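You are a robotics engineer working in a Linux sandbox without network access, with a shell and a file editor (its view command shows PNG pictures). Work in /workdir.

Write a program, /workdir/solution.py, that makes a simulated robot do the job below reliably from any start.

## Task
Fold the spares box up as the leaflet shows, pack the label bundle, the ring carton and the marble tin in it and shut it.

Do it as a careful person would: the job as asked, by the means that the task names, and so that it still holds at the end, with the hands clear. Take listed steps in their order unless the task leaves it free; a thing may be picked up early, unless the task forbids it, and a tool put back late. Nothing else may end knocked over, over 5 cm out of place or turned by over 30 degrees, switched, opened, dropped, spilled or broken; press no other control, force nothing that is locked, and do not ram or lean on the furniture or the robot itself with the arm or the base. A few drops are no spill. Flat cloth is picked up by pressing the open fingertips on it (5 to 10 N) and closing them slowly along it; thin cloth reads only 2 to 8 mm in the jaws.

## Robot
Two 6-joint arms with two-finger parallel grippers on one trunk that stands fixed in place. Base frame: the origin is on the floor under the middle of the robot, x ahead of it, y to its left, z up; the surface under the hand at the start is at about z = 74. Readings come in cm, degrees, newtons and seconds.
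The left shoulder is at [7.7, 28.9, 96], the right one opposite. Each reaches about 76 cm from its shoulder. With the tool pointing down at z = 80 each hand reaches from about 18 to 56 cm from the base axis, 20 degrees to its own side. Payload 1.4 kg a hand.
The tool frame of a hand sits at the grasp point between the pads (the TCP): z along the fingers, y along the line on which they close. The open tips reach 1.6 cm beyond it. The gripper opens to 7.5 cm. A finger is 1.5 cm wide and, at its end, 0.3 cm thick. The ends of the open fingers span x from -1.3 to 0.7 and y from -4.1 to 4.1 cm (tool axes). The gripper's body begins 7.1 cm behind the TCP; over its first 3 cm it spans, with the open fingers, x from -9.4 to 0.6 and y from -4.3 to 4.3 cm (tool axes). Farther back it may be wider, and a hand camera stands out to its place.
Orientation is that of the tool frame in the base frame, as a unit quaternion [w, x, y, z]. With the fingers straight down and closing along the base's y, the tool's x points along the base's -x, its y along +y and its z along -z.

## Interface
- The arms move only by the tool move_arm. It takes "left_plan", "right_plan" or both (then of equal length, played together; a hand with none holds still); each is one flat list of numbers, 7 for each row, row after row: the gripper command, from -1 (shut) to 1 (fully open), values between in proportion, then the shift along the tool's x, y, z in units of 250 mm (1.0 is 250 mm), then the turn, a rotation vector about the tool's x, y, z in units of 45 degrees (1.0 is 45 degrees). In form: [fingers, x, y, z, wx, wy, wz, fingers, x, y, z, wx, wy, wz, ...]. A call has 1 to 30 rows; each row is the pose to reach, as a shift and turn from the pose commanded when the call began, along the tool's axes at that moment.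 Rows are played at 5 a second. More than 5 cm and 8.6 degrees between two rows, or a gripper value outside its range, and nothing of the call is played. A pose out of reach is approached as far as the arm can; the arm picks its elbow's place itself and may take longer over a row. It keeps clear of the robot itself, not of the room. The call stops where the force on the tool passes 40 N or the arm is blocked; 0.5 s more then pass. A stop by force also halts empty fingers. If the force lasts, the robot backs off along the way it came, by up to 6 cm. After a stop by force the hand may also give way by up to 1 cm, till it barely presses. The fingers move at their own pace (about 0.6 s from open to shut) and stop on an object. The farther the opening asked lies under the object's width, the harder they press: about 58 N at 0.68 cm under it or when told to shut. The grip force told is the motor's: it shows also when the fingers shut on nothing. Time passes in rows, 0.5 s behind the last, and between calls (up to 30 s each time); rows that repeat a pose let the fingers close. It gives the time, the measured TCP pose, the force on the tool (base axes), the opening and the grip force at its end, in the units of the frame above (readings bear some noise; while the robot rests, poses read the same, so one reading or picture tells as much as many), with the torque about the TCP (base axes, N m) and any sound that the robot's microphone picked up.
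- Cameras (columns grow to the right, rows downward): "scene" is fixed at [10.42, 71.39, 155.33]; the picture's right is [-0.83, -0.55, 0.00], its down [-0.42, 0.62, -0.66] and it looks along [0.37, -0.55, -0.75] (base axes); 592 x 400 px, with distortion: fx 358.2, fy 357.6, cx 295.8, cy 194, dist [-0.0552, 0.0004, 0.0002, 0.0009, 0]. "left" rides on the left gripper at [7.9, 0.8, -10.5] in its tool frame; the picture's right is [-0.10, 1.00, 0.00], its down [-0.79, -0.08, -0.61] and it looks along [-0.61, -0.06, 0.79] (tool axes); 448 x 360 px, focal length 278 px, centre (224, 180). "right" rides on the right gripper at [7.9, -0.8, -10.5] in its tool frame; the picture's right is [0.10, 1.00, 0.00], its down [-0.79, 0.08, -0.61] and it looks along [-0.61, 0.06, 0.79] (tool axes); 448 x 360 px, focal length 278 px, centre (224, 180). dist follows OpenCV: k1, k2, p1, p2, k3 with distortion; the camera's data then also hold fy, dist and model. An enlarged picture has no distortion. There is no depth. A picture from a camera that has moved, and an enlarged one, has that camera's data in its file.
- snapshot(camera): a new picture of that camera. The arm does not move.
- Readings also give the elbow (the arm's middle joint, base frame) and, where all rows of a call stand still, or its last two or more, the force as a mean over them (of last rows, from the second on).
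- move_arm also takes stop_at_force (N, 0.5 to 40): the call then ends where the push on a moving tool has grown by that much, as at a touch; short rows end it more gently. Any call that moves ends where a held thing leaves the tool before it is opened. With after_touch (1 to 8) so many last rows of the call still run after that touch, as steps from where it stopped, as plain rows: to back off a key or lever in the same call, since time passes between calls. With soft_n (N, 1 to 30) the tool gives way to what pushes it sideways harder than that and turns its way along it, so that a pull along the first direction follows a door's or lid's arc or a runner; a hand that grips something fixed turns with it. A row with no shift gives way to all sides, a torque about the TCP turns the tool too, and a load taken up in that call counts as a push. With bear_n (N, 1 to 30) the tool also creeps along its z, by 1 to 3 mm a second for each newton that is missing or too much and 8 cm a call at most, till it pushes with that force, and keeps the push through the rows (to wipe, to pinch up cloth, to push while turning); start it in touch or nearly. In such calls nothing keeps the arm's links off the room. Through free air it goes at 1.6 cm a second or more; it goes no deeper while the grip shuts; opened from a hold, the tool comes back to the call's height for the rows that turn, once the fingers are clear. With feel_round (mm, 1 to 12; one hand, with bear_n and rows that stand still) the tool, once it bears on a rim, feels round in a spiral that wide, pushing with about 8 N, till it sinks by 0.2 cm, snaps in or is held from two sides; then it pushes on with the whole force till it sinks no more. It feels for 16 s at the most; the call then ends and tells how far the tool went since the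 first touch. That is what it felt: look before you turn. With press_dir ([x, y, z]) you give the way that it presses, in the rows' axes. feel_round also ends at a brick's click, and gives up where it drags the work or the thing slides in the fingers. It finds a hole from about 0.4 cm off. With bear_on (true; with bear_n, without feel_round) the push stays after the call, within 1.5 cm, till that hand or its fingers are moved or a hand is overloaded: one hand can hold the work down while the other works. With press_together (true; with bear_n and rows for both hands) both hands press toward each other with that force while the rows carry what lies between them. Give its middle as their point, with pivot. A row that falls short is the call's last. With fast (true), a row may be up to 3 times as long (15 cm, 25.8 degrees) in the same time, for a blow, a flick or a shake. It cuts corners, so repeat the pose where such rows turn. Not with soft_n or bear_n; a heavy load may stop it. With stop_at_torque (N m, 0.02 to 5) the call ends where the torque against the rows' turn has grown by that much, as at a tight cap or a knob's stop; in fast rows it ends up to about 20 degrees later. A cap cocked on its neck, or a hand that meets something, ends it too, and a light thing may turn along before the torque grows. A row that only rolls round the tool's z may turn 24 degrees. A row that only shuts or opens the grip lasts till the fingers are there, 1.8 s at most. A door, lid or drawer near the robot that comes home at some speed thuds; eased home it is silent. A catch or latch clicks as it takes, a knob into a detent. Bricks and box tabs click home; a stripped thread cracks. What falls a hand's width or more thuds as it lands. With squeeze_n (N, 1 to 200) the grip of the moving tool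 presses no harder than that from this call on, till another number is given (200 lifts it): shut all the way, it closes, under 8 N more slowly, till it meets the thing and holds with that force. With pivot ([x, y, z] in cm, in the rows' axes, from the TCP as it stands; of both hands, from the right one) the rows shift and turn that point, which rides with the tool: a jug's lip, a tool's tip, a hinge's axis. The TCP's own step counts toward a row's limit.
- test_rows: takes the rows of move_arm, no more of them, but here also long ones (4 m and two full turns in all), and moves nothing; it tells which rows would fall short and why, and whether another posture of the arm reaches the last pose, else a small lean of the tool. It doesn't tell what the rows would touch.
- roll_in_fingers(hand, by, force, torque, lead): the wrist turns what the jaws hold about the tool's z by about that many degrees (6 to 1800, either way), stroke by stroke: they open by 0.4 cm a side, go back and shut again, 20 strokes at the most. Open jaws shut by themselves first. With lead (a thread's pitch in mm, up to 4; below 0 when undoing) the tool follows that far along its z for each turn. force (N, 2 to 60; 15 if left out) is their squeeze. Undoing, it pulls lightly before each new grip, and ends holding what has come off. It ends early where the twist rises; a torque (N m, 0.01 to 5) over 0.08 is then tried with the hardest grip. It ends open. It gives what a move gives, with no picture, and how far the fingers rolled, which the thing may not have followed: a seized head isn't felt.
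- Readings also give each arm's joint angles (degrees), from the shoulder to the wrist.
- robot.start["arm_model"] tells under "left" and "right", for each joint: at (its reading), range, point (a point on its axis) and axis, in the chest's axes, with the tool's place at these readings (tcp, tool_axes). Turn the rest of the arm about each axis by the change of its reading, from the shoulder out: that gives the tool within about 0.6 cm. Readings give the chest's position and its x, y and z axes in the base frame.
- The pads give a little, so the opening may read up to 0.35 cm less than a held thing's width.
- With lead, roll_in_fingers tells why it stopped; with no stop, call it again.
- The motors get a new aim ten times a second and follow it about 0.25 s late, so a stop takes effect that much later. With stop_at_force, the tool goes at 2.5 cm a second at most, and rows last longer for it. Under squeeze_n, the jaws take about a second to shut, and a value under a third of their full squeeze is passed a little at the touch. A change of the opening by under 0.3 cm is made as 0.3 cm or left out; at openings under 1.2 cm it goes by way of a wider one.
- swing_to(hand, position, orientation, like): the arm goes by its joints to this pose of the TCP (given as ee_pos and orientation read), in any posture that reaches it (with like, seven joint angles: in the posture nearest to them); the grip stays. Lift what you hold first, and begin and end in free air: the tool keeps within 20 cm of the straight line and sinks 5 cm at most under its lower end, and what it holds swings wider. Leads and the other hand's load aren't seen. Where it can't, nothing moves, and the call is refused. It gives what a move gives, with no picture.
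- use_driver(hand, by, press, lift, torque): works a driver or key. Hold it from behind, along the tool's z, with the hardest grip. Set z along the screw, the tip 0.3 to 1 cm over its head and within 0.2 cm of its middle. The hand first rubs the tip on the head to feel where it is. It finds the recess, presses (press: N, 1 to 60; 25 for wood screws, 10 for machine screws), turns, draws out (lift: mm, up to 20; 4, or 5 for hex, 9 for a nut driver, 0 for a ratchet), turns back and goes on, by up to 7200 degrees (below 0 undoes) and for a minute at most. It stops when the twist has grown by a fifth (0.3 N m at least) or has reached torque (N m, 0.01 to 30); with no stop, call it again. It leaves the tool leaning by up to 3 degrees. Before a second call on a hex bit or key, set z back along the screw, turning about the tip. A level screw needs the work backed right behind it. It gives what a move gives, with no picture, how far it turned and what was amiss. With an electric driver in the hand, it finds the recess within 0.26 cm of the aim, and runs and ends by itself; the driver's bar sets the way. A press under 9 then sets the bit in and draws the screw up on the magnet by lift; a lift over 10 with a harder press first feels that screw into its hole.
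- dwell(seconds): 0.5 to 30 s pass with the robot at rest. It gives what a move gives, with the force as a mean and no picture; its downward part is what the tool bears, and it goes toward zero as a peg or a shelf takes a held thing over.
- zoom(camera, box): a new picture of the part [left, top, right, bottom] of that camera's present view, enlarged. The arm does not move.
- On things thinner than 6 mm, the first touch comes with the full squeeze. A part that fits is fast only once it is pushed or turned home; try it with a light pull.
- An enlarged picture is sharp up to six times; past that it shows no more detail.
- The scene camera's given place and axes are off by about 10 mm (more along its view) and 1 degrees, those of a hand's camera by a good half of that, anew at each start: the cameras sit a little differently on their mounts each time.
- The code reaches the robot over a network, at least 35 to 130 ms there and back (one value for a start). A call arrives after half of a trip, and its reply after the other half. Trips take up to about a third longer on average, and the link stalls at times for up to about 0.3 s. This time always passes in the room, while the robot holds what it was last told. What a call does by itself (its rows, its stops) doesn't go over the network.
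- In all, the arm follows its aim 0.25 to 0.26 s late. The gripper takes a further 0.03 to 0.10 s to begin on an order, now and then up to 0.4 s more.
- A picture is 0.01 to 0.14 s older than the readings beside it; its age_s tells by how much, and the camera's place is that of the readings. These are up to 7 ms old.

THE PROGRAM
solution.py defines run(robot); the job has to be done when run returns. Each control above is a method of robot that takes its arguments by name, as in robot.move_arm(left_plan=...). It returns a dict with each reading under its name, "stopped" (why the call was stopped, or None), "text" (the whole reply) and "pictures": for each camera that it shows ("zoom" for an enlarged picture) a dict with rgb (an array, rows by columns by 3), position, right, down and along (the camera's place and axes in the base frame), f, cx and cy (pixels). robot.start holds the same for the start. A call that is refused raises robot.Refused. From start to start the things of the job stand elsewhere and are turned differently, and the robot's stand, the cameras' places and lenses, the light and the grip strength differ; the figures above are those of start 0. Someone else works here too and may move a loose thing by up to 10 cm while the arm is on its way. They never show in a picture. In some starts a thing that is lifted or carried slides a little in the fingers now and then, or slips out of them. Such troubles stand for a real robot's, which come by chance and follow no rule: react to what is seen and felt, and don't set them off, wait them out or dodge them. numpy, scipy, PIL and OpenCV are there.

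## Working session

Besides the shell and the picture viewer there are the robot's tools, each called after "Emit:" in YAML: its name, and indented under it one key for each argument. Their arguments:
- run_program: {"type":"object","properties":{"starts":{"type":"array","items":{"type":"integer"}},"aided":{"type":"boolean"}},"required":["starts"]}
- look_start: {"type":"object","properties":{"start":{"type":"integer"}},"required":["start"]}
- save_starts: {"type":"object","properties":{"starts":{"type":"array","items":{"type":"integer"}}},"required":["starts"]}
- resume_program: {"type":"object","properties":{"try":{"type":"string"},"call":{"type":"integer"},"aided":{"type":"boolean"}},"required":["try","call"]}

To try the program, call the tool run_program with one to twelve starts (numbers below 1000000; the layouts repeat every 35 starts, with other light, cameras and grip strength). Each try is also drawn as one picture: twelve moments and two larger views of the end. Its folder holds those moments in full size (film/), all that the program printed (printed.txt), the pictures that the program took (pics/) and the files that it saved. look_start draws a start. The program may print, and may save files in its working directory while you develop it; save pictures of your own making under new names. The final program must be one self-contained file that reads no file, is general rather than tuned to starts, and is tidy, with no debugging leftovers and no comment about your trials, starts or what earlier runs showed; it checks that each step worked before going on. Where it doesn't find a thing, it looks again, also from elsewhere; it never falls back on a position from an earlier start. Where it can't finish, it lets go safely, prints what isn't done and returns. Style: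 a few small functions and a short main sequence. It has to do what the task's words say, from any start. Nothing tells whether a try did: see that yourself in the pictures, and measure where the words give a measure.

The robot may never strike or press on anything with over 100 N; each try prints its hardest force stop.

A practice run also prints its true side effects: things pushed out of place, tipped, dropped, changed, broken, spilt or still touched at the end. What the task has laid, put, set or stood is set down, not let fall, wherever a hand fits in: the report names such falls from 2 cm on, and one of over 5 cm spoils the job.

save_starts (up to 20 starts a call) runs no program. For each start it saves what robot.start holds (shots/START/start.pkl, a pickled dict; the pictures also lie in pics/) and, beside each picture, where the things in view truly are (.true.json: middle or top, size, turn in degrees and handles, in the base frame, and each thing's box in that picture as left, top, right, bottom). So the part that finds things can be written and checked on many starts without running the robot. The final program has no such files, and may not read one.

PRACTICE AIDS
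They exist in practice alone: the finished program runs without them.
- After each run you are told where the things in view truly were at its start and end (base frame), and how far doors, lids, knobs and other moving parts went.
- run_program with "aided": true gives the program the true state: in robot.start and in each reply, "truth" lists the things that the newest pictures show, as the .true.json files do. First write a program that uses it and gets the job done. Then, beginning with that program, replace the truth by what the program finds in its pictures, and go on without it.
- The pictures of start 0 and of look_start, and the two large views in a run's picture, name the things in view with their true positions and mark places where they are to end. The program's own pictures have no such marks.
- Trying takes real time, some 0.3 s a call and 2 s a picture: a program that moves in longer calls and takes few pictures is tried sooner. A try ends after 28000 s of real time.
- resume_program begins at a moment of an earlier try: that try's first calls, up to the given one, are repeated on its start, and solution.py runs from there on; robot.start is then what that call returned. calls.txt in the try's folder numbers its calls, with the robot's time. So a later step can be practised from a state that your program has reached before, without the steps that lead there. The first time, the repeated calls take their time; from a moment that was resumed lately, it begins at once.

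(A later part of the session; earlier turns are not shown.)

Emit:
run_program:
  starts: [20,21,22,23,24,25,26,27,28,29]
  aided: false

```text
start 20: the program ran to its end; ended at 1120 s after 456 calls; force stops 0; side effects: none; picture: runs/130_start20/film.png
truly, at the start (base frame, cm): spares box middle [45.8, 6.3, 74.1], turned 5.0 degrees; label bundle middle [52.3, -20.7, 74.9], turned -108.0 degrees; spares box inside top [45.8, 6.5, 74.3], turned 5.0 degrees; ring carton middle [38.0, -18.0, 75.0], turned -29.0 degrees; marble tin middle [24.3, -0.8, 75.0], turned -141.0 degrees; spares box left back ear middle [32.2, 15.8, 74.1], turned to 0.0 degrees (shut 90.0, open 0.0); spares box left side middle [33.1, 5.3, 74.1], turned to 0.0 degrees (shut 90.0, open 0.0); spindle gear middle [38.9, -33.5, 77.5], turned -90.0 degrees; spares box left lid wing middle [32.5, 26.3, 74.1], turned to 0.0 degrees (shut 90.0, open 0.0); spares box back wall middle [45.0, 16.9, 74.1], turned to -0.0 degrees (shut 90.0, open 0.0); spindle gear middle [47.4, -33.5, 77.5], turned -90.0 degrees; spares box left front ear middle [33.9, -5.2, 74.1], turned to -0.0 degrees (shut 90.0, open 0.0); spares box inner wall middle [47.1, -10.1, 74.1], turned to -0.0 degrees (shut 90.0, open 0.0); spares box wall top middle [46.9, -7.2, 74.1], turned to -0.0 degrees (shut 90.0, open 0.0); big gear middle [29.4, -41.5, 77.0], turned -90.0 degrees; spares box lid middle [44.2, 26.9, 74.1], turned to 0.0 degrees (shut 90.0, open 0.0)
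truly, at the end (base frame, cm): spindle gear middle [38.9, -33.5, 77.5], turned -90.0 degrees; big gear middle [29.4, -41.5, 77.0], turned -90.0 degrees; idler gear middle [40.4, -42.5, 75.4], turned -90.0 degrees; spindle gear middle [47.4, -33.5, 77.5], turned -90.0 degrees; filling nozzle middle [33.4, 58.0, 76.5], turned -90.0 degrees; filling nozzle middle [40.9, 58.0, 76.5], turned -90.0 degrees; crank middle [54.4, -43.4, 77.8], turned -90.0 degrees; filling nozzle middle [48.4, 58.0, 76.5], turned -90.0 degrees; crank rest middle [54.4, -43.5, 75.4], turned -90.0 degrees; check valve middle [34.4, 66.5, 75.6], turned -90.0 degrees; spares box back wall middle [36.8, 11.3, 76.8], turned to 88.2 degrees (shut 90.0, open 0.0); spares box wall top middle [36.9, -4.3, 79.5], turned to 88.6 degrees (shut 90.0, open 0.0); check valve middle [40.4, 66.5, 75.6], turned -90.0 degrees; spares box front wall middle [36.9, -4.7, 76.8], turned to 89.5 degrees (shut 90.0, open 0.0); valve rack middle [40.4, 66.5, 74.8], turned -90.0 degrees; spares box inner wall middle [36.9, -3.9, 76.9], turned to 90.6 degrees (shut 90.0, open 0.0)
truly, parts that move: spares box left back ear turns from 90 (shut) to 0 (open) degrees: 0 at the start, -25.5 to 164.2 on the way, 89.5 at the end; spares box left side turns from 90 (shut) to 0 (open) degrees: 0 at the start, 0 to 145.6 on the way, 89.7 at the end; spares box left lid wing turns from 90 (shut) to 0 (open) degrees: 0 at the start, 0 to 167.3 on the way, 95.2 at the end; spares box back wall turns from 90 (shut) to 0 (open) degrees: -0 at the start, -0.1 to 90.5 on the way, 88.2 at the end; spares box left front ear turns from 90 (shut) to 0 (open) degrees: -0 at the start, -25.5 to 141.7 on the way, 89.6 at the end; spares box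 inner wall turns from 90 (shut) to 0 (open) degrees: -0 at the start, -1.5 to 109.6 on the way, 90.6 at the end; spares box wall top turns from 90 (shut) to 0 (open) degrees: -0 at the start, -0.1 to 103.7 on the way, 88.6 at the end; spares box lid turns from 90 (shut) to 0 (open) degrees: 0 at the start, -0.6 to 94.3 on the way, 94.3 at the end

start 21: the program ran to its end; ended at 1149 s after 469 calls; force stops 0; side effects: none; picture: runs/130_start21/film.png
truly, at the start (base frame, cm): spares box middle [30.1, 18.7, 74.1], turned 26.0 degrees; label bundle middle [28.5, -17.0, 74.9], turned -177.0 degrees; spares box inside top [30.0, 18.8, 74.3], turned 26.0 degrees; ring carton middle [43.2, -12.3, 75.0], turned -87.0 degrees; marble tin middle [26.7, -9.8, 75.0], turned 178.0 degrees; spares box front wall middle [34.7, 9.2, 74.1], turned to -0.0 degrees (shut 90.0, open 0.0); spares box wall top middle [36.1, 6.5, 74.1], turned to -0.0 degrees (shut 90.0, open 0.0); spares box inner wall middle [37.4, 3.9, 74.1], turned to -0.0 degrees (shut 90.0, open 0.0); spares box left front ear middle [23.2, 3.6, 74.1], turned to -0.0 degrees (shut 90.0, open 0.0); spares box left side middle [18.6, 13.0, 74.1], turned to 0.0 degrees (shut 90.0, open 0.0); spares box right front ear middle [46.2, 14.9, 74.1], turned to -0.0 degrees (shut 90.0, open 0.0); spindle gear middle [33.9, -23.5, 77.5], turned -90.0 degrees; spares box right side middle [41.6, 24.4, 74.1], turned to 0.0 degrees (shut 90.0, open 0.0); spares box back wall middle [25.4, 28.2, 74.1], turned to -0.0 degrees (shut 90.0, open 0.0); spindle gear middle [42.4, -23.5, 77.5], turned -90.0 degrees; big gear middle [24.4, -31.5, 77.0], turned -90.0 degrees
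truly, at the end (base frame, cm): idler gear middle [35.4, -32.5, 75.4], turned -90.0 degrees; big gear middle [24.4, -31.5, 77.0], turned -90.0 degrees; spindle gear middle [33.9, -23.5, 77.5], turned -90.0 degrees; spindle gear middle [42.4, -23.5, 77.5], turned -90.0 degrees; crank middle [49.4, -33.4, 77.8], turned -90.0 degrees; crank rest middle [49.4, -33.5, 75.4], turned -90.0 degrees; gear guard middle [25.4, -56.0, 75.2], turned -90.0 degrees; spares box back wall middle [38.9, 11.7, 76.8], turned to 87.9 degrees (shut 90.0, open 0.0); spares box wall top middle [38.7, -3.9, 79.5], turned to 89.1 degrees (shut 90.0, open 0.0); filling nozzle middle [28.4, 68.0, 76.5], turned -90.0 degrees; filling nozzle middle [35.9, 68.0, 76.5], turned -90.0 degrees; spares box inner wall middle [38.7, -3.5, 76.9], turned to 90.2 degrees (shut 90.0, open 0.0); filling nozzle middle [43.4, 68.0, 76.5], turned -90.0 degrees; spares box lid middle [38.8, 4.4, 79.1], turned to 94.7 degrees (shut 90.0, open 0.0); spares box left side middle [28.6, 3.8, 76.8], turned to 89.8 degrees (shut 90.0, open 0.0); leaflet middle [64.8, 20.2, 87.3], turned -95.0 degrees
truly, parts that move: spares box front wall turns from 90 (shut) to 0 (open) degrees: -0 at the start, -0 to 92.1 on the way, 89.5 at the end; spares box wall top turns from 90 (shut) to 0 (open) degrees: -0 at the start, -0.1 to 103.2 on the way, 89.1 at the end; spares box inner wall turns from 90 (shut) to 0 (open) degrees: -0 at the start, -1.7 to 109.5 on the way, 90.2 at the end; spares box left front ear turns from 90 (shut) to 0 (open) degrees: -0 at the start, -24.4 to 146.8 on the way, 89.6 at the end; spares box left side turns from 90 (shut) to 0 (open) degrees: 0 at the start, 0 to 145.2 on the way, 89.8 at the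 end; spares box right front ear turns from 90 (shut) to 0 (open) degrees: -0 at the start, -19.3 to 158.8 on the way, 89.6 at the end; spares box right side turns from 90 (shut) to 0 (open) degrees: 0 at the start, 0 to 143.4 on the way, 89.7 at the end; spares box back wall turns from 90 (shut) to 0 (open) degrees: -0 at the start, -4.3 to 90.5 on the way, 87.9 at the end

start 22: the program ran to its end; ended at 1058 s after 421 calls; force stops 0; side effects: none; picture: runs/130_start22/film.png
truly, at the start (base frame, cm): spares box middle [41.1, 22.0, 74.1], turned -6.0 degrees; label bundle middle [43.4, -8.7, 74.9], turned 55.0 degrees; spares box inside top [41.1, 22.2, 74.3], turned -6.0 degrees; ring carton middle [55.3, -16.6, 75.0], turned 99.0 degrees; marble tin middle [30.1, -8.2, 75.0], turned 100.0 degrees; spares box left side middle [28.4, 23.3, 74.1], turned to 0.0 degrees (shut 90.0, open 0.0); spares box front wall middle [40.0, 11.5, 74.1], turned to -0.0 degrees (shut 90.0, open 0.0); spares box back wall middle [42.2, 32.5, 74.1], turned to -0.0 degrees (shut 90.0, open 0.0); spares box left front ear middle [27.3, 12.8, 74.1], turned to -0.0 degrees (shut 90.0, open 0.0); spares box left back ear middle [29.4, 33.7, 74.1], turned to 0.0 degrees (shut 90.0, open 0.0); spares box wall top middle [39.7, 8.5, 74.1], turned to -0.0 degrees (shut 90.0, open 0.0); big gear middle [29.4, -31.5, 77.0], turned -90.0 degrees; gear guard middle [30.4, -56.0, 75.2], turned -90.0 degrees; spares box inner wall middle [39.4, 5.6, 74.1], turned to -0.0 degrees (shut 90.0, open 0.0); spares box right side middle [53.9, 20.7, 74.1], turned to 0.0 degrees (shut 90.0, open 0.0); idler gear middle [40.4, -32.5, 75.4], turned -90.0 degrees
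truly, at the end (base frame, cm): big gear middle [29.4, -31.5, 77.0], turned -90.0 degrees; idler gear middle [40.4, -32.5, 75.4], turned -90.0 degrees; spindle gear middle [38.9, -23.5, 77.5], turned -90.0 degrees; spindle gear middle [47.4, -23.5, 77.5], turned -90.0 degrees; crank middle [54.4, -33.4, 77.8], turned -90.0 degrees; gear guard middle [30.4, -56.0, 75.2], turned -90.0 degrees; crank rest middle [54.4, -33.5, 75.4], turned -90.0 degrees; spares box back wall middle [38.1, 13.5, 76.8], turned to 87.8 degrees (shut 90.0, open 0.0); spares box wall top middle [38.0, -2.1, 79.5], turned to 90.1 degrees (shut 90.0, open 0.0); filling nozzle middle [40.9, 68.0, 76.5], turned -90.0 degrees; spares box lid middle [38.0, 6.2, 79.1], turned to 94.8 degrees (shut 90.0, open 0.0); spares box inner wall middle [38.0, -1.7, 76.8], turned to 89.2 degrees (shut 90.0, open 0.0); spares box left side middle [27.9, 5.6, 76.8], turned to 89.7 degrees (shut 90.0, open 0.0); filling nozzle middle [48.4, 68.0, 76.5], turned -90.0 degrees; spares box right side middle [48.2, 5.4, 76.8], turned to 89.7 degrees (shut 90.0, open 0.0); star knob middle [57.4, 68.0, 76.3], turned -90.0 degrees
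truly, parts that move: spares box left side turns from 90 (shut) to 0 (open) degrees: 0 at the start, 0 to 144 on the way, 89.7 at the end; spares box front wall turns from 90 (shut) to 0 (open) degrees: -0 at the start, -0 to 91.9 on the way, 89.5 at the end; spares box back wall turns from 90 (shut) to 0 (open) degrees: -0 at the start, -2.8 to 90.5 on the way, 87.8 at the end; spares box left front ear turns from 90 (shut) to 0 (open) degrees: -0 at the start, -21.3 to 146.8 on the way, 89.6 at the end; spares box left back ear turns from 90 (shut) to 0 (open) degrees: 0 at the start, -21.2 to 167.1 on the way, 89.5 at the end; spares box wall top turns from 90 (shut) to 0 (open) degrees: -0 at the start, -0 to 105.3 on the way, 90.1 at the end; spares box inner wall turns from 90 (shut) to 0 (open) degrees: -0 at the start, -1.6 to 109.3 on the way, 89.2 at the end; spares box right side turns from 90 (shut) to 0 (open) degrees: 0 at the start, 0 to 145 on the way, 89.7 at the end

start 23: the program ran to its end; ended at 1577 s after 645 calls; force stops 1, the hardest at 46 N; side effects: bm pinion1 was pushed out of place; picture: runs/130_start23/film.png
truly, at the start (base frame, cm): spares box middle [51.3, 26.1, 74.1], turned 21.0 degrees; label bundle middle [68.6, -6.9, 74.9], turned 143.0 degrees; spares box inside top [51.3, 26.2, 74.3], turned 21.0 degrees; ring carton middle [53.0, -2.9, 75.0], turned -37.0 degrees; marble tin middle [40.8, -0.5, 75.0], turned 57.0 degrees; gear guard middle [40.4, -51.0, 75.2], turned -90.0 degrees; spares box left side middle [39.3, 21.6, 74.1], turned to 0.0 degrees (shut 90.0, open 0.0); spares box left back ear middle [35.6, 31.4, 74.1], turned to 0.0 degrees (shut 90.0, open 0.0); spares box left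 front ear middle [43.0, 11.7, 74.1], turned to -0.0 degrees (shut 90.0, open 0.0); spares box left lid wing middle [32.9, 41.6, 74.1], turned to 0.0 degrees (shut 90.0, open 0.0); big gear middle [39.4, -26.5, 77.0], turned -90.0 degrees; spares box back wall middle [47.6, 36.0, 74.1], turned to -0.0 degrees (shut 90.0, open 0.0); spares box front wall middle [55.0, 16.2, 74.1], turned to -0.0 degrees (shut 90.0, open 0.0); idler gear middle [50.4, -27.5, 75.4], turned -90.0 degrees; spares box wall top middle [56.1, 13.4, 74.1], turned to -0.0 degrees (shut 90.0, open 0.0); spares box inner wall middle [57.1, 10.6, 74.1], turned to -0.0 degrees (shut 90.0, open 0.0)
truly, at the end (base frame, cm): big gear middle [39.4, -26.5, 77.0], turned -90.0 degrees; gear guard middle [40.4, -51.0, 75.2], turned -90.0 degrees; idler gear middle [50.4, -27.5, 75.4], turned -90.0 degrees; spindle gear middle [48.9, -18.5, 77.5], turned -90.0 degrees; spares box back wall middle [38.0, 11.2, 76.8], turned to 87.8 degrees (shut 90.0, open 0.0); spares box wall top middle [36.5, -4.4, 79.5], turned to 90.0 degrees (shut 90.0, open 0.0); spares box front wall middle [36.5, -4.7, 76.8], turned to 89.5 degrees (shut 90.0, open 0.0); crank middle [64.4, -28.4, 77.8], turned -90.0 degrees; spares box lid middle [37.3, 3.9, 79.1], turned to 94.8 degrees (shut 90.0, open 0.0); crank rest middle [64.4, -28.5, 75.4], turned -90.0 degrees; spares box left side middle [27.1, 4.1, 76.8], turned to 89.7 degrees (shut 90.0, open 0.0); spares box right side middle [47.4, 2.2, 76.8], turned to 89.7 degrees (shut 90.0, open 0.0)
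truly, parts that move: spares box left side turns from 90 (shut) to 0 (open) degrees: 0 at the start, -4.1 to 144.1 on the way, 89.7 at the end; spares box left back ear turns from 90 (shut) to 0 (open) degrees: 0 at the start, -21.3 to 163 on the way, 89.5 at the end; spares box left front ear turns from 90 (shut) to 0 (open) degrees: -0 at the start, -21.4 to 148.1 on the way, 89.6 at the end; spares box left lid wing turns from 90 (shut) to 0 (open) degrees: 0 at the start, -7.1 to 172 on the way, 98 at the end; spares box back wall turns from 90 (shut) to 0 (open) degrees: -0 at the start, -0.8 to 90.5 on the way, 87.8 at the end; spares box front wall turns from 90 (shut) to 0 (open) degrees: -0 at the start, -0.1 to 91.4 on the way, 89.5 at the end; spares box wall top turns from 90 (shut) to 0 (open) degrees: -0 at the start, -0 to 107.7 on the way, 90 at the end; spares box inner wall turns from 90 (shut) to 0 (open) degrees: -0 at the start, -2.9 to 110.7 on the way, 89.3 at the end
A step was broken off: stopped in row 4 (right hand): the force on the tool passed its limit at 46 N (the readings are from after the stop); the commanded pose is now the measured one
A step was broken off: couldn't slide the box into place
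A step was broken off: couldn't slide the box into place
A step was broken off: a pose was out of reach
A step was broken off: couldn't slide the box into place
A step was broken off: couldn't slide the box into place

start 24: the program ran to its end; ended at 1067 s after 461 calls; force stops 0; side effects: none; picture: runs/130_start24/film.png
truly, at the start (base frame, cm): spares box middle [38.2, 16.0, 74.1], turned -23.0 degrees; label bundle middle [46.8, -14.6, 74.9], turned 62.0 degrees; spares box inside top [38.3, 16.2, 74.3], turned -23.0 degrees; ring carton middle [36.2, -10.7, 75.0], turned 110.0 degrees; marble tin middle [21.6, -12.0, 75.0], turned 111.0 degrees; spares box inner wall middle [31.9, 0.8, 74.1], turned to -0.0 degrees (shut 90.0, open 0.0); spares box left front ear middle [22.4, 11.2, 74.1], turned to -0.0 degrees (shut 90.0, open 0.0); spares box wall top middle [33.0, 3.5, 74.1], turned to -0.0 degrees (shut 90.0, open 0.0); spindle gear middle [33.9, -23.5, 77.5], turned -90.0 degrees; spares box front wall middle [34.2, 6.2, 74.1], turned to -0.0 degrees (shut 90.0, open 0.0); spares box left side middle [26.4, 20.9, 74.1], turned to 0.0 degrees (shut 90.0, open 0.0); spindle gear middle [42.4, -23.5, 77.5], turned -90.0 degrees; spares box right front ear middle [46.0, 1.4, 74.1], turned to -0.0 degrees (shut 90.0, open 0.0); big gear middle [24.4, -31.5, 77.0], turned -90.0 degrees; spares box left back ear middle [30.4, 30.6, 74.1], turned to 0.0 degrees (shut 90.0, open 0.0); spares box back wall middle [42.3, 25.8, 74.1], turned to -0.0 degrees (shut 90.0, open 0.0)
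truly, at the end (base frame, cm): spares box middle [38.4, 6.5, 74.1], turned -2.0 degrees; label bundle middle [38.9, 10.6, 75.2], turned -2.0 degrees; spares box inside top [38.4, 6.7, 74.3], turned -2.0 degrees; marble tin middle [21.6, -12.0, 75.0], turned 111.0 degrees; spares box lid flap middle [39.2, 32.0, 86.6], turned to 53.2 degrees (shut 90.0, open 0.0); spares box left lid wing middle [29.4, 24.9, 82.6], turned to 94.9 degrees (shut 90.0, open 0.0); idler gear middle [35.4, -32.5, 75.4], turned -90.0 degrees; big gear middle [24.4, -31.5, 77.0], turned -90.0 degrees; spindle gear middle [33.9, -23.5, 77.5], turned -90.0 degrees; spares box lid middle [39.0, 25.4, 80.7], turned to -0.3 degrees (shut 90.0, open 0.0); spindle gear middle [42.4, -23.5, 77.5], turned -90.0 degrees; crank middle [49.4, -33.4, 77.8], turned -90.0 degrees; spares box right lid wing middle [48.3, 24.4, 82.5], turned to 99.9 degrees (shut 90.0, open 0.0); crank rest middle [49.4, -33.5, 75.4], turned -90.0 degrees; spares box back wall middle [38.7, 16.7, 75.5], turned to 31.0 degrees (shut 90.0, open 0.0); gear guard middle [25.4, -56.0, 75.2], turned -90.0 degrees
truly, parts that move: spares box inner wall turns from 90 (shut) to 0 (open) degrees: -0 at the start, -1.9 to 110.9 on the way, 91 at the end; spares box left front ear turns from 90 (shut) to 0 (open) degrees: -0 at the start, -26.1 to 150.5 on the way, 89.6 at the end; spares box wall top turns from 90 (shut) to 0 (open) degrees: -0 at the start, -0.1 to 104.6 on the way, 88.3 at the end; spares box front wall turns from 90 (shut) to 0 (open) degrees: -0 at the start, -0 to 91 on the way, 89.5 at the end; spares box left side turns from 90 (shut) to 0 (open) degrees: 0 at the start, 0 to 145.8 on the way, 89.2 at the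 end; spares box right front ear turns from 90 (shut) to 0 (open) degrees: -0 at the start, -28.2 to 159.6 on the way, 89.6 at the end; spares box left back ear turns from 90 (shut) to 0 (open) degrees: 0 at the start, -26 to 165 on the way, 90.9 at the end; spares box back wall turns from 90 (shut) to 0 (open) degrees: -0 at the start, -0.1 to 86.9 on the way, 31 at the end
A step was broken off: the marble tin isn't where it was seen
A step was broken off: the marble tin isn't where it was seen
A step was broken off: the marble tin isn't where it was seen
A step was broken off: the marble tin isn't where it was seen
A step was broken off: the marble tin isn't where it was seen
A step was broken off: the marble tin isn't where it was seen
A step was broken off: the marble tin isn't where it was seen
Stopped: couldn't pack the marble tin. Not done: pack the three things, shut the box.

start 25: the program ran to its end; ended at 1211 s after 486 calls; force stops 0; side effects: none; picture: runs/130_start25/film.png
truly, at the start (base frame, cm): spares box middle [42.1, 18.3, 74.1], turned -13.0 degrees; label bundle middle [59.8, -0.6, 74.9], turned -107.0 degrees; spares box inside top [42.2, 18.5, 74.3], turned -13.0 degrees; ring carton middle [40.7, -11.4, 75.0], turned -90.0 degrees; spares box left back ear middle [32.1, 31.5, 74.1], turned to 0.0 degrees (shut 90.0, open 0.0); spares box left side middle [29.7, 21.3, 74.1], turned to 0.0 degrees (shut 90.0, open 0.0); spares box back wall middle [44.6, 28.6, 74.1], turned to -0.0 degrees (shut 90.0, open 0.0); big gear middle [29.4, -31.5, 77.0], turned -90.0 degrees; spares box left lid wing middle [35.6, 41.4, 74.1], turned to 0.0 degrees (shut 90.0, open 0.0); spares box lid middle [46.9, 38.4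, 74.1], turned to 0.0 degrees (shut 90.0, open 0.0); spares box left front ear middle [27.2, 11.1, 74.1], turned to -0.0 degrees (shut 90.0, open 0.0); gear guard middle [30.4, -56.0, 75.2], turned -90.0 degrees; spares box front wall middle [39.7, 8.0, 74.1], turned to -0.0 degrees (shut 90.0, open 0.0); idler gear middle [40.4, -32.5, 75.4], turned -90.0 degrees; spares box wall top middle [39.0, 5.1, 74.1], turned to -0.0 degrees (shut 90.0, open 0.0); spares box right back ear middle [57.0, 25.6, 74.1], turned to 0.0 degrees (shut 90.0, open 0.0)
truly, at the end (base frame, cm): big gear middle [29.4, -31.5, 77.0], turned -90.0 degrees; idler gear middle [40.4, -32.5, 75.4], turned -90.0 degrees; spindle gear middle [38.9, -23.5, 77.5], turned -90.0 degrees; spindle gear middle [47.4, -23.5, 77.5], turned -90.0 degrees; crank middle [54.4, -33.4, 77.8], turned -90.0 degrees; crank rest middle [54.4, -33.5, 75.4], turned -90.0 degrees; gear guard middle [30.4, -56.0, 75.2], turned -90.0 degrees; spares box wall top middle [40.8, -4.6, 79.5], turned to 89.8 degrees (shut 90.0, open 0.0); filling nozzle middle [33.4, 68.0, 76.5], turned -90.0 degrees; spares box back wall middle [39.8, 11.0, 76.8], turned to 87.8 degrees (shut 90.0, open 0.0); spares box front wall middle [40.8, -4.9, 76.8], turned to 89.5 degrees (shut 90.0, open 0.0); spares box lid middle [40.3, 3.7, 79.1], turned to 94.8 degrees (shut 90.0, open 0.0); spares box left side middle [30.2, 2.4, 76.8], turned to 89.7 degrees (shut 90.0, open 0.0); star knob middle [57.4, 68.0, 76.3], turned -90.0 degrees; valve rack middle [40.4, 76.5, 74.8], turned -90.0 degrees; spares box right side middle [50.5, 3.6, 76.8], turned to 89.7 degrees (shut 90.0, open 0.0)
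truly, parts that move: spares box left back ear turns from 90 (shut) to 0 (open) degrees: 0 at the start, -28.1 to 167.5 on the way, 89.5 at the end; spares box left side turns from 90 (shut) to 0 (open) degrees: 0 at the start, 0 to 147.1 on the way, 89.7 at the end; spares box back wall turns from 90 (shut) to 0 (open) degrees: -0 at the start, -0.3 to 90.5 on the way, 87.8 at the end; spares box left lid wing turns from 90 (shut) to 0 (open) degrees: 0 at the start, 0 to 165.6 on the way, 93.8 at the end; spares box lid turns from 90 (shut) to 0 (open) degrees: 0 at the start, -0.4 to 94.8 on the way, 94.8 at the end; spares box left front ear turns from 90 (shut) to 0 (open) degrees: -0 at the start, -28.1 to 149.1 on the way, 89.6 at the end; spares box front wall turns from 90 (shut) to 0 (open) degrees: -0 at the start, -0.1 to 91.2 on the way, 89.5 at the end; spares box wall top turns from 90 (shut) to 0 (open) degrees: -0 at the start, -0.1 to 102.4 on the way, 89.8 at the end

start 26: the program ran to its end; ended at 1056 s after 452 calls; force stops 0; side effects: none; picture: runs/130_start26/film.png
truly, at the start (base frame, cm): spares box middle [44.6, 8.3, 74.1], turned 5.0 degrees; label bundle middle [52.9, -17.9, 74.9], turned -177.0 degrees; spares box inside top [44.6, 8.5, 74.3], turned 5.0 degrees; ring carton middle [30.9, -21.9, 75.0], turned -177.0 degrees; marble tin middle [40.0, -18.4, 75.0], turned -21.0 degrees; spindle gear middle [43.9, -33.5, 77.5], turned -90.0 degrees; spares box left front ear middle [32.7, -3.2, 74.1], turned to -0.0 degrees (shut 90.0, open 0.0); spares box inner wall middle [46.0, -8.2, 74.1], turned to -0.0 degrees (shut 90.0, open 0.0); spares box left side middle [31.9, 7.3, 74.1], turned to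 0.0 degrees (shut 90.0, open 0.0); spares box wall top middle [45.7, -5.2, 74.1], turned to -0.0 degrees (shut 90.0, open 0.0); spares box left back ear middle [31.0, 17.7, 74.1], turned to 0.0 degrees (shut 90.0, open 0.0); spares box front wall middle [45.5, -2.3, 74.1], turned to -0.0 degrees (shut 90.0, open 0.0); spindle gear middle [52.4, -33.5, 77.5], turned -90.0 degrees; big gear middle [34.4, -41.5, 77.0], turned -90.0 degrees; idler gear middle [45.4, -42.5, 75.4], turned -90.0 degrees; spares box left lid wing middle [31.3, 28.2, 74.1], turned to 0.0 degrees (shut 90.0, open 0.0)
truly, at the end (base frame, cm): big gear middle [34.4, -41.5, 77.0], turned -90.0 degrees; spindle gear middle [43.9, -33.5, 77.5], turned -90.0 degrees; idler gear middle [45.4, -42.5, 75.4], turned -90.0 degrees; spindle gear middle [52.4, -33.5, 77.5], turned -90.0 degrees; filling nozzle middle [45.9, 58.0, 76.5], turned -90.0 degrees; spares box back wall middle [39.2, 13.1, 76.8], turned to 87.8 degrees (shut 90.0, open 0.0); filling nozzle middle [53.4, 58.0, 76.5], turned -90.0 degrees; crank middle [59.4, -43.4, 77.8], turned -90.0 degrees; crank rest middle [59.4, -43.5, 75.4], turned -90.0 degrees; spares box wall top middle [38.7, -2.5, 79.5], turned to 87.9 degrees (shut 90.0, open 0.0); spares box lid middle [39.0, 5.8, 79.1], turned to 94.8 degrees (shut 90.0, open 0.0); spares box inner wall middle [38.7, -2.1, 76.9], turned to 91.5 degrees (shut 90.0, open 0.0); gear guard middle [35.4, -66.0, 75.2], turned -90.0 degrees; spares box left side middle [28.8, 5.5, 76.8], turned to 89.7 degrees (shut 90.0, open 0.0); star knob middle [62.4, 58.0, 76.3], turned -90.0 degrees
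truly, parts that move: spares box left front ear turns from 90 (shut) to 0 (open) degrees: -0 at the start, -24.1 to 148.5 on the way, 89.6 at the end; spares box inner wall turns from 90 (shut) to 0 (open) degrees: -0 at the start, -0.7 to 109.7 on the way, 91.5 at the end; spares box left side turns from 90 (shut) to 0 (open) degrees: 0 at the start, 0 to 145.1 on the way, 89.7 at the end; spares box wall top turns from 90 (shut) to 0 (open) degrees: -0 at the start, -0.1 to 102 on the way, 87.9 at the end; spares box left back ear turns from 90 (shut) to 0 (open) degrees: 0 at the start, -24.1 to 164.9 on the way, 89.6 at the end; spares box front wall turns from 90 (shut) to 0 (open) degrees: -0 at the start, -0 to 91.3 on the way, 89.5 at the end; spares box left lid wing turns from 90 (shut) to 0 (open) degrees: 0 at the start, 0 to 168 on the way, 96.8 at the end; spares box back wall turns from 90 (shut) to 0 (open) degrees: -0 at the start, -1.6 to 90.5 on the way, 87.8 at the end
A step was broken off: a pose was out of reach
A step was broken off: a pose was out of reach

start 27: the program ran to its end; ended at 1095 s after 470 calls; force stops 0; side effects: none; picture: runs/130_start27/film.png
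truly, at the start (base frame, cm): spares box middle [46.4, 11.6, 74.1], turned 2.0 degrees; label bundle middle [50.9, -21.1, 74.9], turned -152.0 degrees; spares box inside top [46.4, 11.8, 74.3], turned 2.0 degrees; ring carton middle [29.4, -26.4, 75.0], turned 146.0 degrees; marble tin middle [27.1, -7.8, 75.0], turned 40.0 degrees; spares box left side middle [33.6, 11.2, 74.1], turned to 0.0 degrees (shut 90.0, open 0.0); spares box left front ear middle [34.0, 0.7, 74.1], turned to -0.0 degrees (shut 90.0, open 0.0); spares box left back ear middle [33.3, 21.7, 74.1], turned to 0.0 degrees (shut 90.0, open 0.0); spares box front wall middle [46.8, 1.1, 74.1], turned to -0.0 degrees (shut 90.0, open 0.0); spares box back wall middle [46.1, 22.2, 74.1], turned to -0.0 degrees (shut 90.0, open 0.0); spindle gear middle [38.9, -28.5, 77.5], turned -90.0 degrees; spares box wall top middle [46.9, -1.9, 74.1], turned to -0.0 degrees (shut 90.0, open 0.0); spares box left lid wing middle [34.0, 32.2, 74.1], turned to 0.0 degrees (shut 90.0, open 0.0); spares box inner wall middle [47.0, -4.9, 74.1], turned to -0.0 degrees (shut 90.0, open 0.0); spindle gear middle [47.4, -28.5, 77.5], turned -90.0 degrees; big gear middle [29.4, -36.5, 77.0], turned -90.0 degrees
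truly, at the end (base frame, cm): spares box middle [36.8, 6.1, 74.1], turned -2.0 degrees; label bundle middle [37.3, 11.0, 75.2], turned -180.0 degrees; spares box inside top [36.9, 6.3, 74.3], turned -2.0 degrees; ring carton middle [29.8, -23.9, 75.0], turned 147.0 degrees; marble tin middle [26.9, -11.1, 75.0], turned 40.0 degrees; spares box lid flap middle [37.6, 31.3, 86.9], turned to 53.0 degrees (shut 90.0, open 0.0); big gear middle [29.4, -36.5, 77.0], turned -90.0 degrees; spares box left lid wing middle [27.8, 24.4, 82.8], turned to 92.6 degrees (shut 90.0, open 0.0); spindle gear middle [38.9, -28.5, 77.5], turned -90.0 degrees; spares box lid middle [37.4, 24.9, 80.9], turned to -0.1 degrees (shut 90.0, open 0.0); idler gear middle [40.4, -37.5, 75.4], turned -90.0 degrees; spares box right lid wing middle [46.7, 23.8, 82.7], turned to 100.7 degrees (shut 90.0, open 0.0); spindle gear middle [47.4, -28.5, 77.5], turned -90.0 degrees; spares box back wall middle [37.2, 16.3, 75.6], turned to 31.9 degrees (shut 90.0, open 0.0); crank middle [54.4, -38.4, 77.8], turned -90.0 degrees; spares box left back ear middle [29.8, 13.8, 76.8], turned to 93.7 degrees (shut 90.0, open 0.0)
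truly, parts that move: spares box left side turns from 90 (shut) to 0 (open) degrees: 0 at the start, 0 to 144.8 on the way, 89.2 at the end; spares box left front ear turns from 90 (shut) to 0 (open) degrees: -0 at the start, -23.3 to 149.6 on the way, 89.6 at the end; spares box left back ear turns from 90 (shut) to 0 (open) degrees: 0 at the start, -23.3 to 169.1 on the way, 93.7 at the end; spares box front wall turns from 90 (shut) to 0 (open) degrees: -0 at the start, -0 to 90.4 on the way, 89.5 at the end; spares box back wall turns from 90 (shut) to 0 (open) degrees: -0 at the start, -0.7 to 87.2 on the way, 31.9 at the end; spares box wall top turns from 90 (shut) to 0 (open) degrees: -0 at the start, -0.1 to 103.8 on the way, 89.1 at the end; spares box left lid wing turns from 90 (shut) to 0 (open) degrees: 0 at the start, 0 to 161.5 on the way, 92.6 at the end; spares box inner wall turns from 90 (shut) to 0 (open) degrees: -0 at the start, -1.2 to 109.3 on the way, 90.1 at the end
A step was broken off: a pose was out of reach
A step was broken off: a pose was out of reach
A step was broken off: a pose was out of reach
A step was broken off: a pose was out of reach
A step was broken off: a pose was out of reach
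Stopped: couldn't pack the ring carton. Not done: pack the three things, shut the box.

start 28: the program ran to its end; ended at 1164 s after 447 calls; force stops 0; side effects: none; picture: runs/130_start28/film.png
truly, at the start (base frame, cm): spares box middle [36.6, 15.0, 74.1], turned -12.0 degrees; label bundle middle [25.4, -12.8, 74.9], turned 105.0 degrees; spares box inside top [36.7, 15.2, 74.3], turned -12.0 degrees; ring carton middle [45.5, -18.5, 75.0], turned -55.0 degrees; marble tin middle [35.6, -13.3, 75.0], turned 21.0 degrees; spares box left side middle [24.1, 17.7, 74.1], turned to 0.0 degrees (shut 90.0, open 0.0); spares box front wall middle [34.4, 4.7, 74.1], turned to -0.0 degrees (shut 90.0, open 0.0); spares box left front ear middle [21.9, 7.5, 74.1], turned to -0.0 degrees (shut 90.0, open 0.0); spares box wall top middle [33.7, 1.8, 74.1], turned to -0.0 degrees (shut 90.0, open 0.0); spares box inner wall middle [33.1, -1.1, 74.1], turned to -0.0 degrees (shut 90.0, open 0.0); spares box back wall middle [38.9, 25.4, 74.1], turned to -0.0 degrees (shut 90.0, open 0.0); spares box left back ear middle [26.3, 28.0, 74.1], turned to 0.0 degrees (shut 90.0, open 0.0); spares box right side middle [49.1, 12.3, 74.1], turned to 0.0 degrees (shut 90.0, open 0.0); spares box right front ear middle [46.9, 2.0, 74.1], turned to -0.0 degrees (shut 90.0, open 0.0); spares box right back ear middle [51.4, 22.6, 74.1], turned to 0.0 degrees (shut 90.0, open 0.0); spares box lid middle [41.0, 35.2, 74.1], turned to 0.0 degrees (shut 90.0, open 0.0)
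truly, at the end (base frame, cm): big gear middle [29.4, -36.5, 77.0], turned -90.0 degrees; spindle gear middle [38.9, -28.5, 77.5], turned -90.0 degrees; idler gear middle [40.4, -37.5, 75.4], turned -90.0 degrees; spindle gear middle [47.4, -28.5, 77.5], turned -90.0 degrees; crank middle [54.4, -38.4, 77.8], turned -90.0 degrees; crank rest middle [54.4, -38.5, 75.4], turned -90.0 degrees; filling nozzle middle [40.9, 63.0, 76.5], turned -90.0 degrees; spares box back wall middle [38.1, 11.4, 76.8], turned to 87.8 degrees (shut 90.0, open 0.0); gear guard middle [30.4, -61.0, 75.2], turned -90.0 degrees; spares box wall top middle [37.9, -4.3, 79.5], turned to 89.2 degrees (shut 90.0, open 0.0); filling nozzle middle [48.4, 63.0, 76.5], turned -90.0 degrees; spares box inner wall middle [37.9, -3.9, 76.9], turned to 90.0 degrees (shut 90.0, open 0.0); spares box lid middle [38.0, 4.1, 79.1], turned to 94.8 degrees (shut 90.0, open 0.0); star knob middle [57.4, 63.0, 76.3], turned -90.0 degrees; spares box left lid wing middle [28.5, 3.9, 77.1], turned to 94.1 degrees (shut 90.0, open 0.0); spares box left side middle [27.8, 3.5, 76.8], turned to 89.7 degrees (shut 90.0, open 0.0)
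truly, parts that move: spares box left side turns from 90 (shut) to 0 (open) degrees: 0 at the start, 0 to 145.8 on the way, 89.7 at the end; spares box front wall turns from 90 (shut) to 0 (open) degrees: -0 at the start, -0 to 91.5 on the way, 89.5 at the end; spares box left front ear turns from 90 (shut) to 0 (open) degrees: -0 at the start, -26.2 to 151.6 on the way, 89.6 at the end; spares box wall top turns from 90 (shut) to 0 (open) degrees: -0 at the start, -0.1 to 103.6 on the way, 89.2 at the end; spares box inner wall turns from 90 (shut) to 0 (open) degrees: -0 at the start, -1.5 to 109.5 on the way, 90 at the end; spares box back wall turns from 90 (shut) to 0 (open) degrees: -0 at the start, -2.2 to 90.5 on the way, 87.8 at the end; spares box left back ear turns from 90 (shut) to 0 (open) degrees: 0 at the start, -26.1 to 170 on the way, 89.6 at the end; spares box right side turns from 90 (shut) to 0 (open) degrees: 0 at the start, 0 to 146.2 on the way, 89.7 at the end
A step was broken off: stopped in row 10 (right hand): the arm was blocked; the commanded pose is now the measured one
A step was broken off: stopped in row 10 (right hand): the arm was blocked; the commanded pose is now the measured one

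start 29: the program ran to its end; ended at 1043 s after 434 calls; force stops 0; side effects: none; picture: runs/130_start29/film.png
truly, at the start (base frame, cm): spares box middle [50.3, 12.9, 74.1], turned 32.0 degrees; label bundle middle [61.1, -24.6, 74.9], turned 137.0 degrees; spares box inside top [50.2, 13.1, 74.3], turned 32.0 degrees; ring carton middle [39.0, -10.7, 75.0], turned 84.0 degrees; marble tin middle [48.4, -19.5, 75.0], turned 169.0 degrees; spares box left back ear middle [33.9, 14.9, 74.1], turned to 0.0 degrees (shut 90.0, open 0.0); spares box left side middle [39.5, 6.1, 74.1], turned to 0.0 degrees (shut 90.0, open 0.0); spares box left lid wing middle [29.2, 24.3, 74.1], turned to 0.0 degrees (shut 90.0, open 0.0); spares box left front ear middle [45.1, -2.8, 74.1], turned to -0.0 degrees (shut 90.0, open 0.0); spares box back wall middle [44.7, 21.9, 74.1], turned to -0.0 degrees (shut 90.0, open 0.0); spindle gear middle [48.9, -33.5, 77.5], turned -90.0 degrees; spares box lid middle [39.3, 30.3, 74.1], turned to -0.0 degrees (shut 90.0, open 0.0); big gear middle [39.4, -41.5, 77.0], turned -90.0 degrees; spares box lid flap middle [34.1, 38.5, 74.1], turned to 0.0 degrees (shut 90.0, open 0.0); spares box front wall middle [56.0, 4.0, 74.1], turned to -0.0 degrees (shut 90.0, open 0.0); spindle gear middle [57.4, -33.5, 77.5], turned -90.0 degrees
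truly, at the end (base frame, cm): big gear middle [39.4, -41.5, 77.0], turned -90.0 degrees; spindle gear middle [48.9, -33.5, 77.5], turned -90.0 degrees; idler gear middle [50.4, -42.5, 75.4], turned -90.0 degrees; filling nozzle middle [43.4, 58.0, 76.5], turned -90.0 degrees; spindle gear middle [57.4, -33.5, 77.5], turned -90.0 degrees; spares box back wall middle [38.2, 12.4, 76.8], turned to 87.8 degrees (shut 90.0, open 0.0); filling nozzle middle [50.9, 58.0, 76.5], turned -90.0 degrees; spares box wall top middle [35.8, -3.1, 79.5], turned to 89.8 degrees (shut 90.0, open 0.0); check valve middle [44.4, 66.5, 75.6], turned -90.0 degrees; spares box inner wall middle [35.9, -2.7, 76.8], turned to 89.5 degrees (shut 90.0, open 0.0); spares box lid middle [37.1, 5.1, 79.1], turned to 94.8 degrees (shut 90.0, open 0.0); spares box left side middle [26.9, 6.0, 76.8], turned to 89.7 degrees (shut 90.0, open 0.0); filling nozzle middle [58.4, 58.0, 76.5], turned -90.0 degrees; check valve middle [50.4, 66.5, 75.6], turned -90.0 degrees; gear guard middle [40.4, -66.0, 75.2], turned -90.0 degrees; valve rack middle [50.4, 66.5, 74.8], turned -90.0 degrees
truly, parts that move: spares box left back ear turns from 90 (shut) to 0 (open) degrees: 0 at the start, -20.9 to 164.5 on the way, 89.5 at the end; spares box left side turns from 90 (shut) to 0 (open) degrees: 0 at the start, -3.5 to 143.9 on the way, 89.7 at the end; spares box left lid wing turns from 90 (shut) to 0 (open) degrees: 0 at the start, -3.7 to 168.6 on the way, 95.7 at the end; spares box left front ear turns from 90 (shut) to 0 (open) degrees: -0 at the start, -20.9 to 146.7 on the way, 89.6 at the end; spares box back wall turns from 90 (shut) to 0 (open) degrees: -0 at the start, -2.4 to 90.5 on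 the way, 87.8 at the end; spares box lid turns from 90 (shut) to 0 (open) degrees: -0 at the start, -0.1 to 94.8 on the way, 94.8 at the end; spares box lid flap turns from 90 (shut) to 0 (open) degrees: 0 at the start, 0 to 98.4 on the way, 84.9 at the end; spares box front wall turns from 90 (shut) to 0 (open) degrees: -0 at the start, -0 to 91.3 on the way, 89.5 at the end
```

```bash
cd /workdir; ls; wc -l parts/*.py core.py; cmp core.py solution.py && echo same; ls runs | tail -15
```

```text
__pycache__
brief.sh
build.sh
cards.py
coll.py
core.py
dev.py
devlib.py
e1.py
e2.py
e3.py
e4.py
e5.py
e6.py
ed.py
fitk.py
full.py
gaps.py
kin.py
last.sh
lay.py
mock.py
mont.py
my
parts
pics
plan.py
pries.py
rect.py
rect2.py
res.sh
runs
shots
show.py
solution.py
start0
t1.py
t10.py
t11.py
t12.py
t13.py
t14.py
t15.py
t16.py
t17.py
t18.py
t19.py
t2.py
t20.py
t21.py
t22.py
t23.py
t24.py
t25.py
t26.py
t27.py
t28.py
t29.py
t3.py
t30.py
t31.py
t32.py
t33.py
t34.py
t35.py
t36.py
t37.py
t38.py
t39.py
t4.py
t40.py
t41.py
t42.py
t43.py
t44.py
t45.py
t46.py
t47.py
t48.py
t49.py
t5.py
t50.py
t51.py
t52.py
t53.py
t54.py
t55.py
t56.py
t57.py
t58.py
t6.py
t7.py
t8.py
t9.py
tmp
vis.py
   136 parts/1_geo.py
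   264 parts/2_vis.py
   211 parts/3_ctl.py
   134 parts/4_cal.py
   137 parts/4z_survey.py
   366 parts/5_fold.py
   121 parts/6_lid.py
   184 parts/7_pack.py
   154 parts/8_job.py
  1707 core.py
  3414 total
same
128_start7
128_start8
128_start9
129_start2
129_start4
130_start20
130_start21
130_start22
130_start23
130_start24
130_start25
130_start26
130_start27
130_start28
130_start29
```

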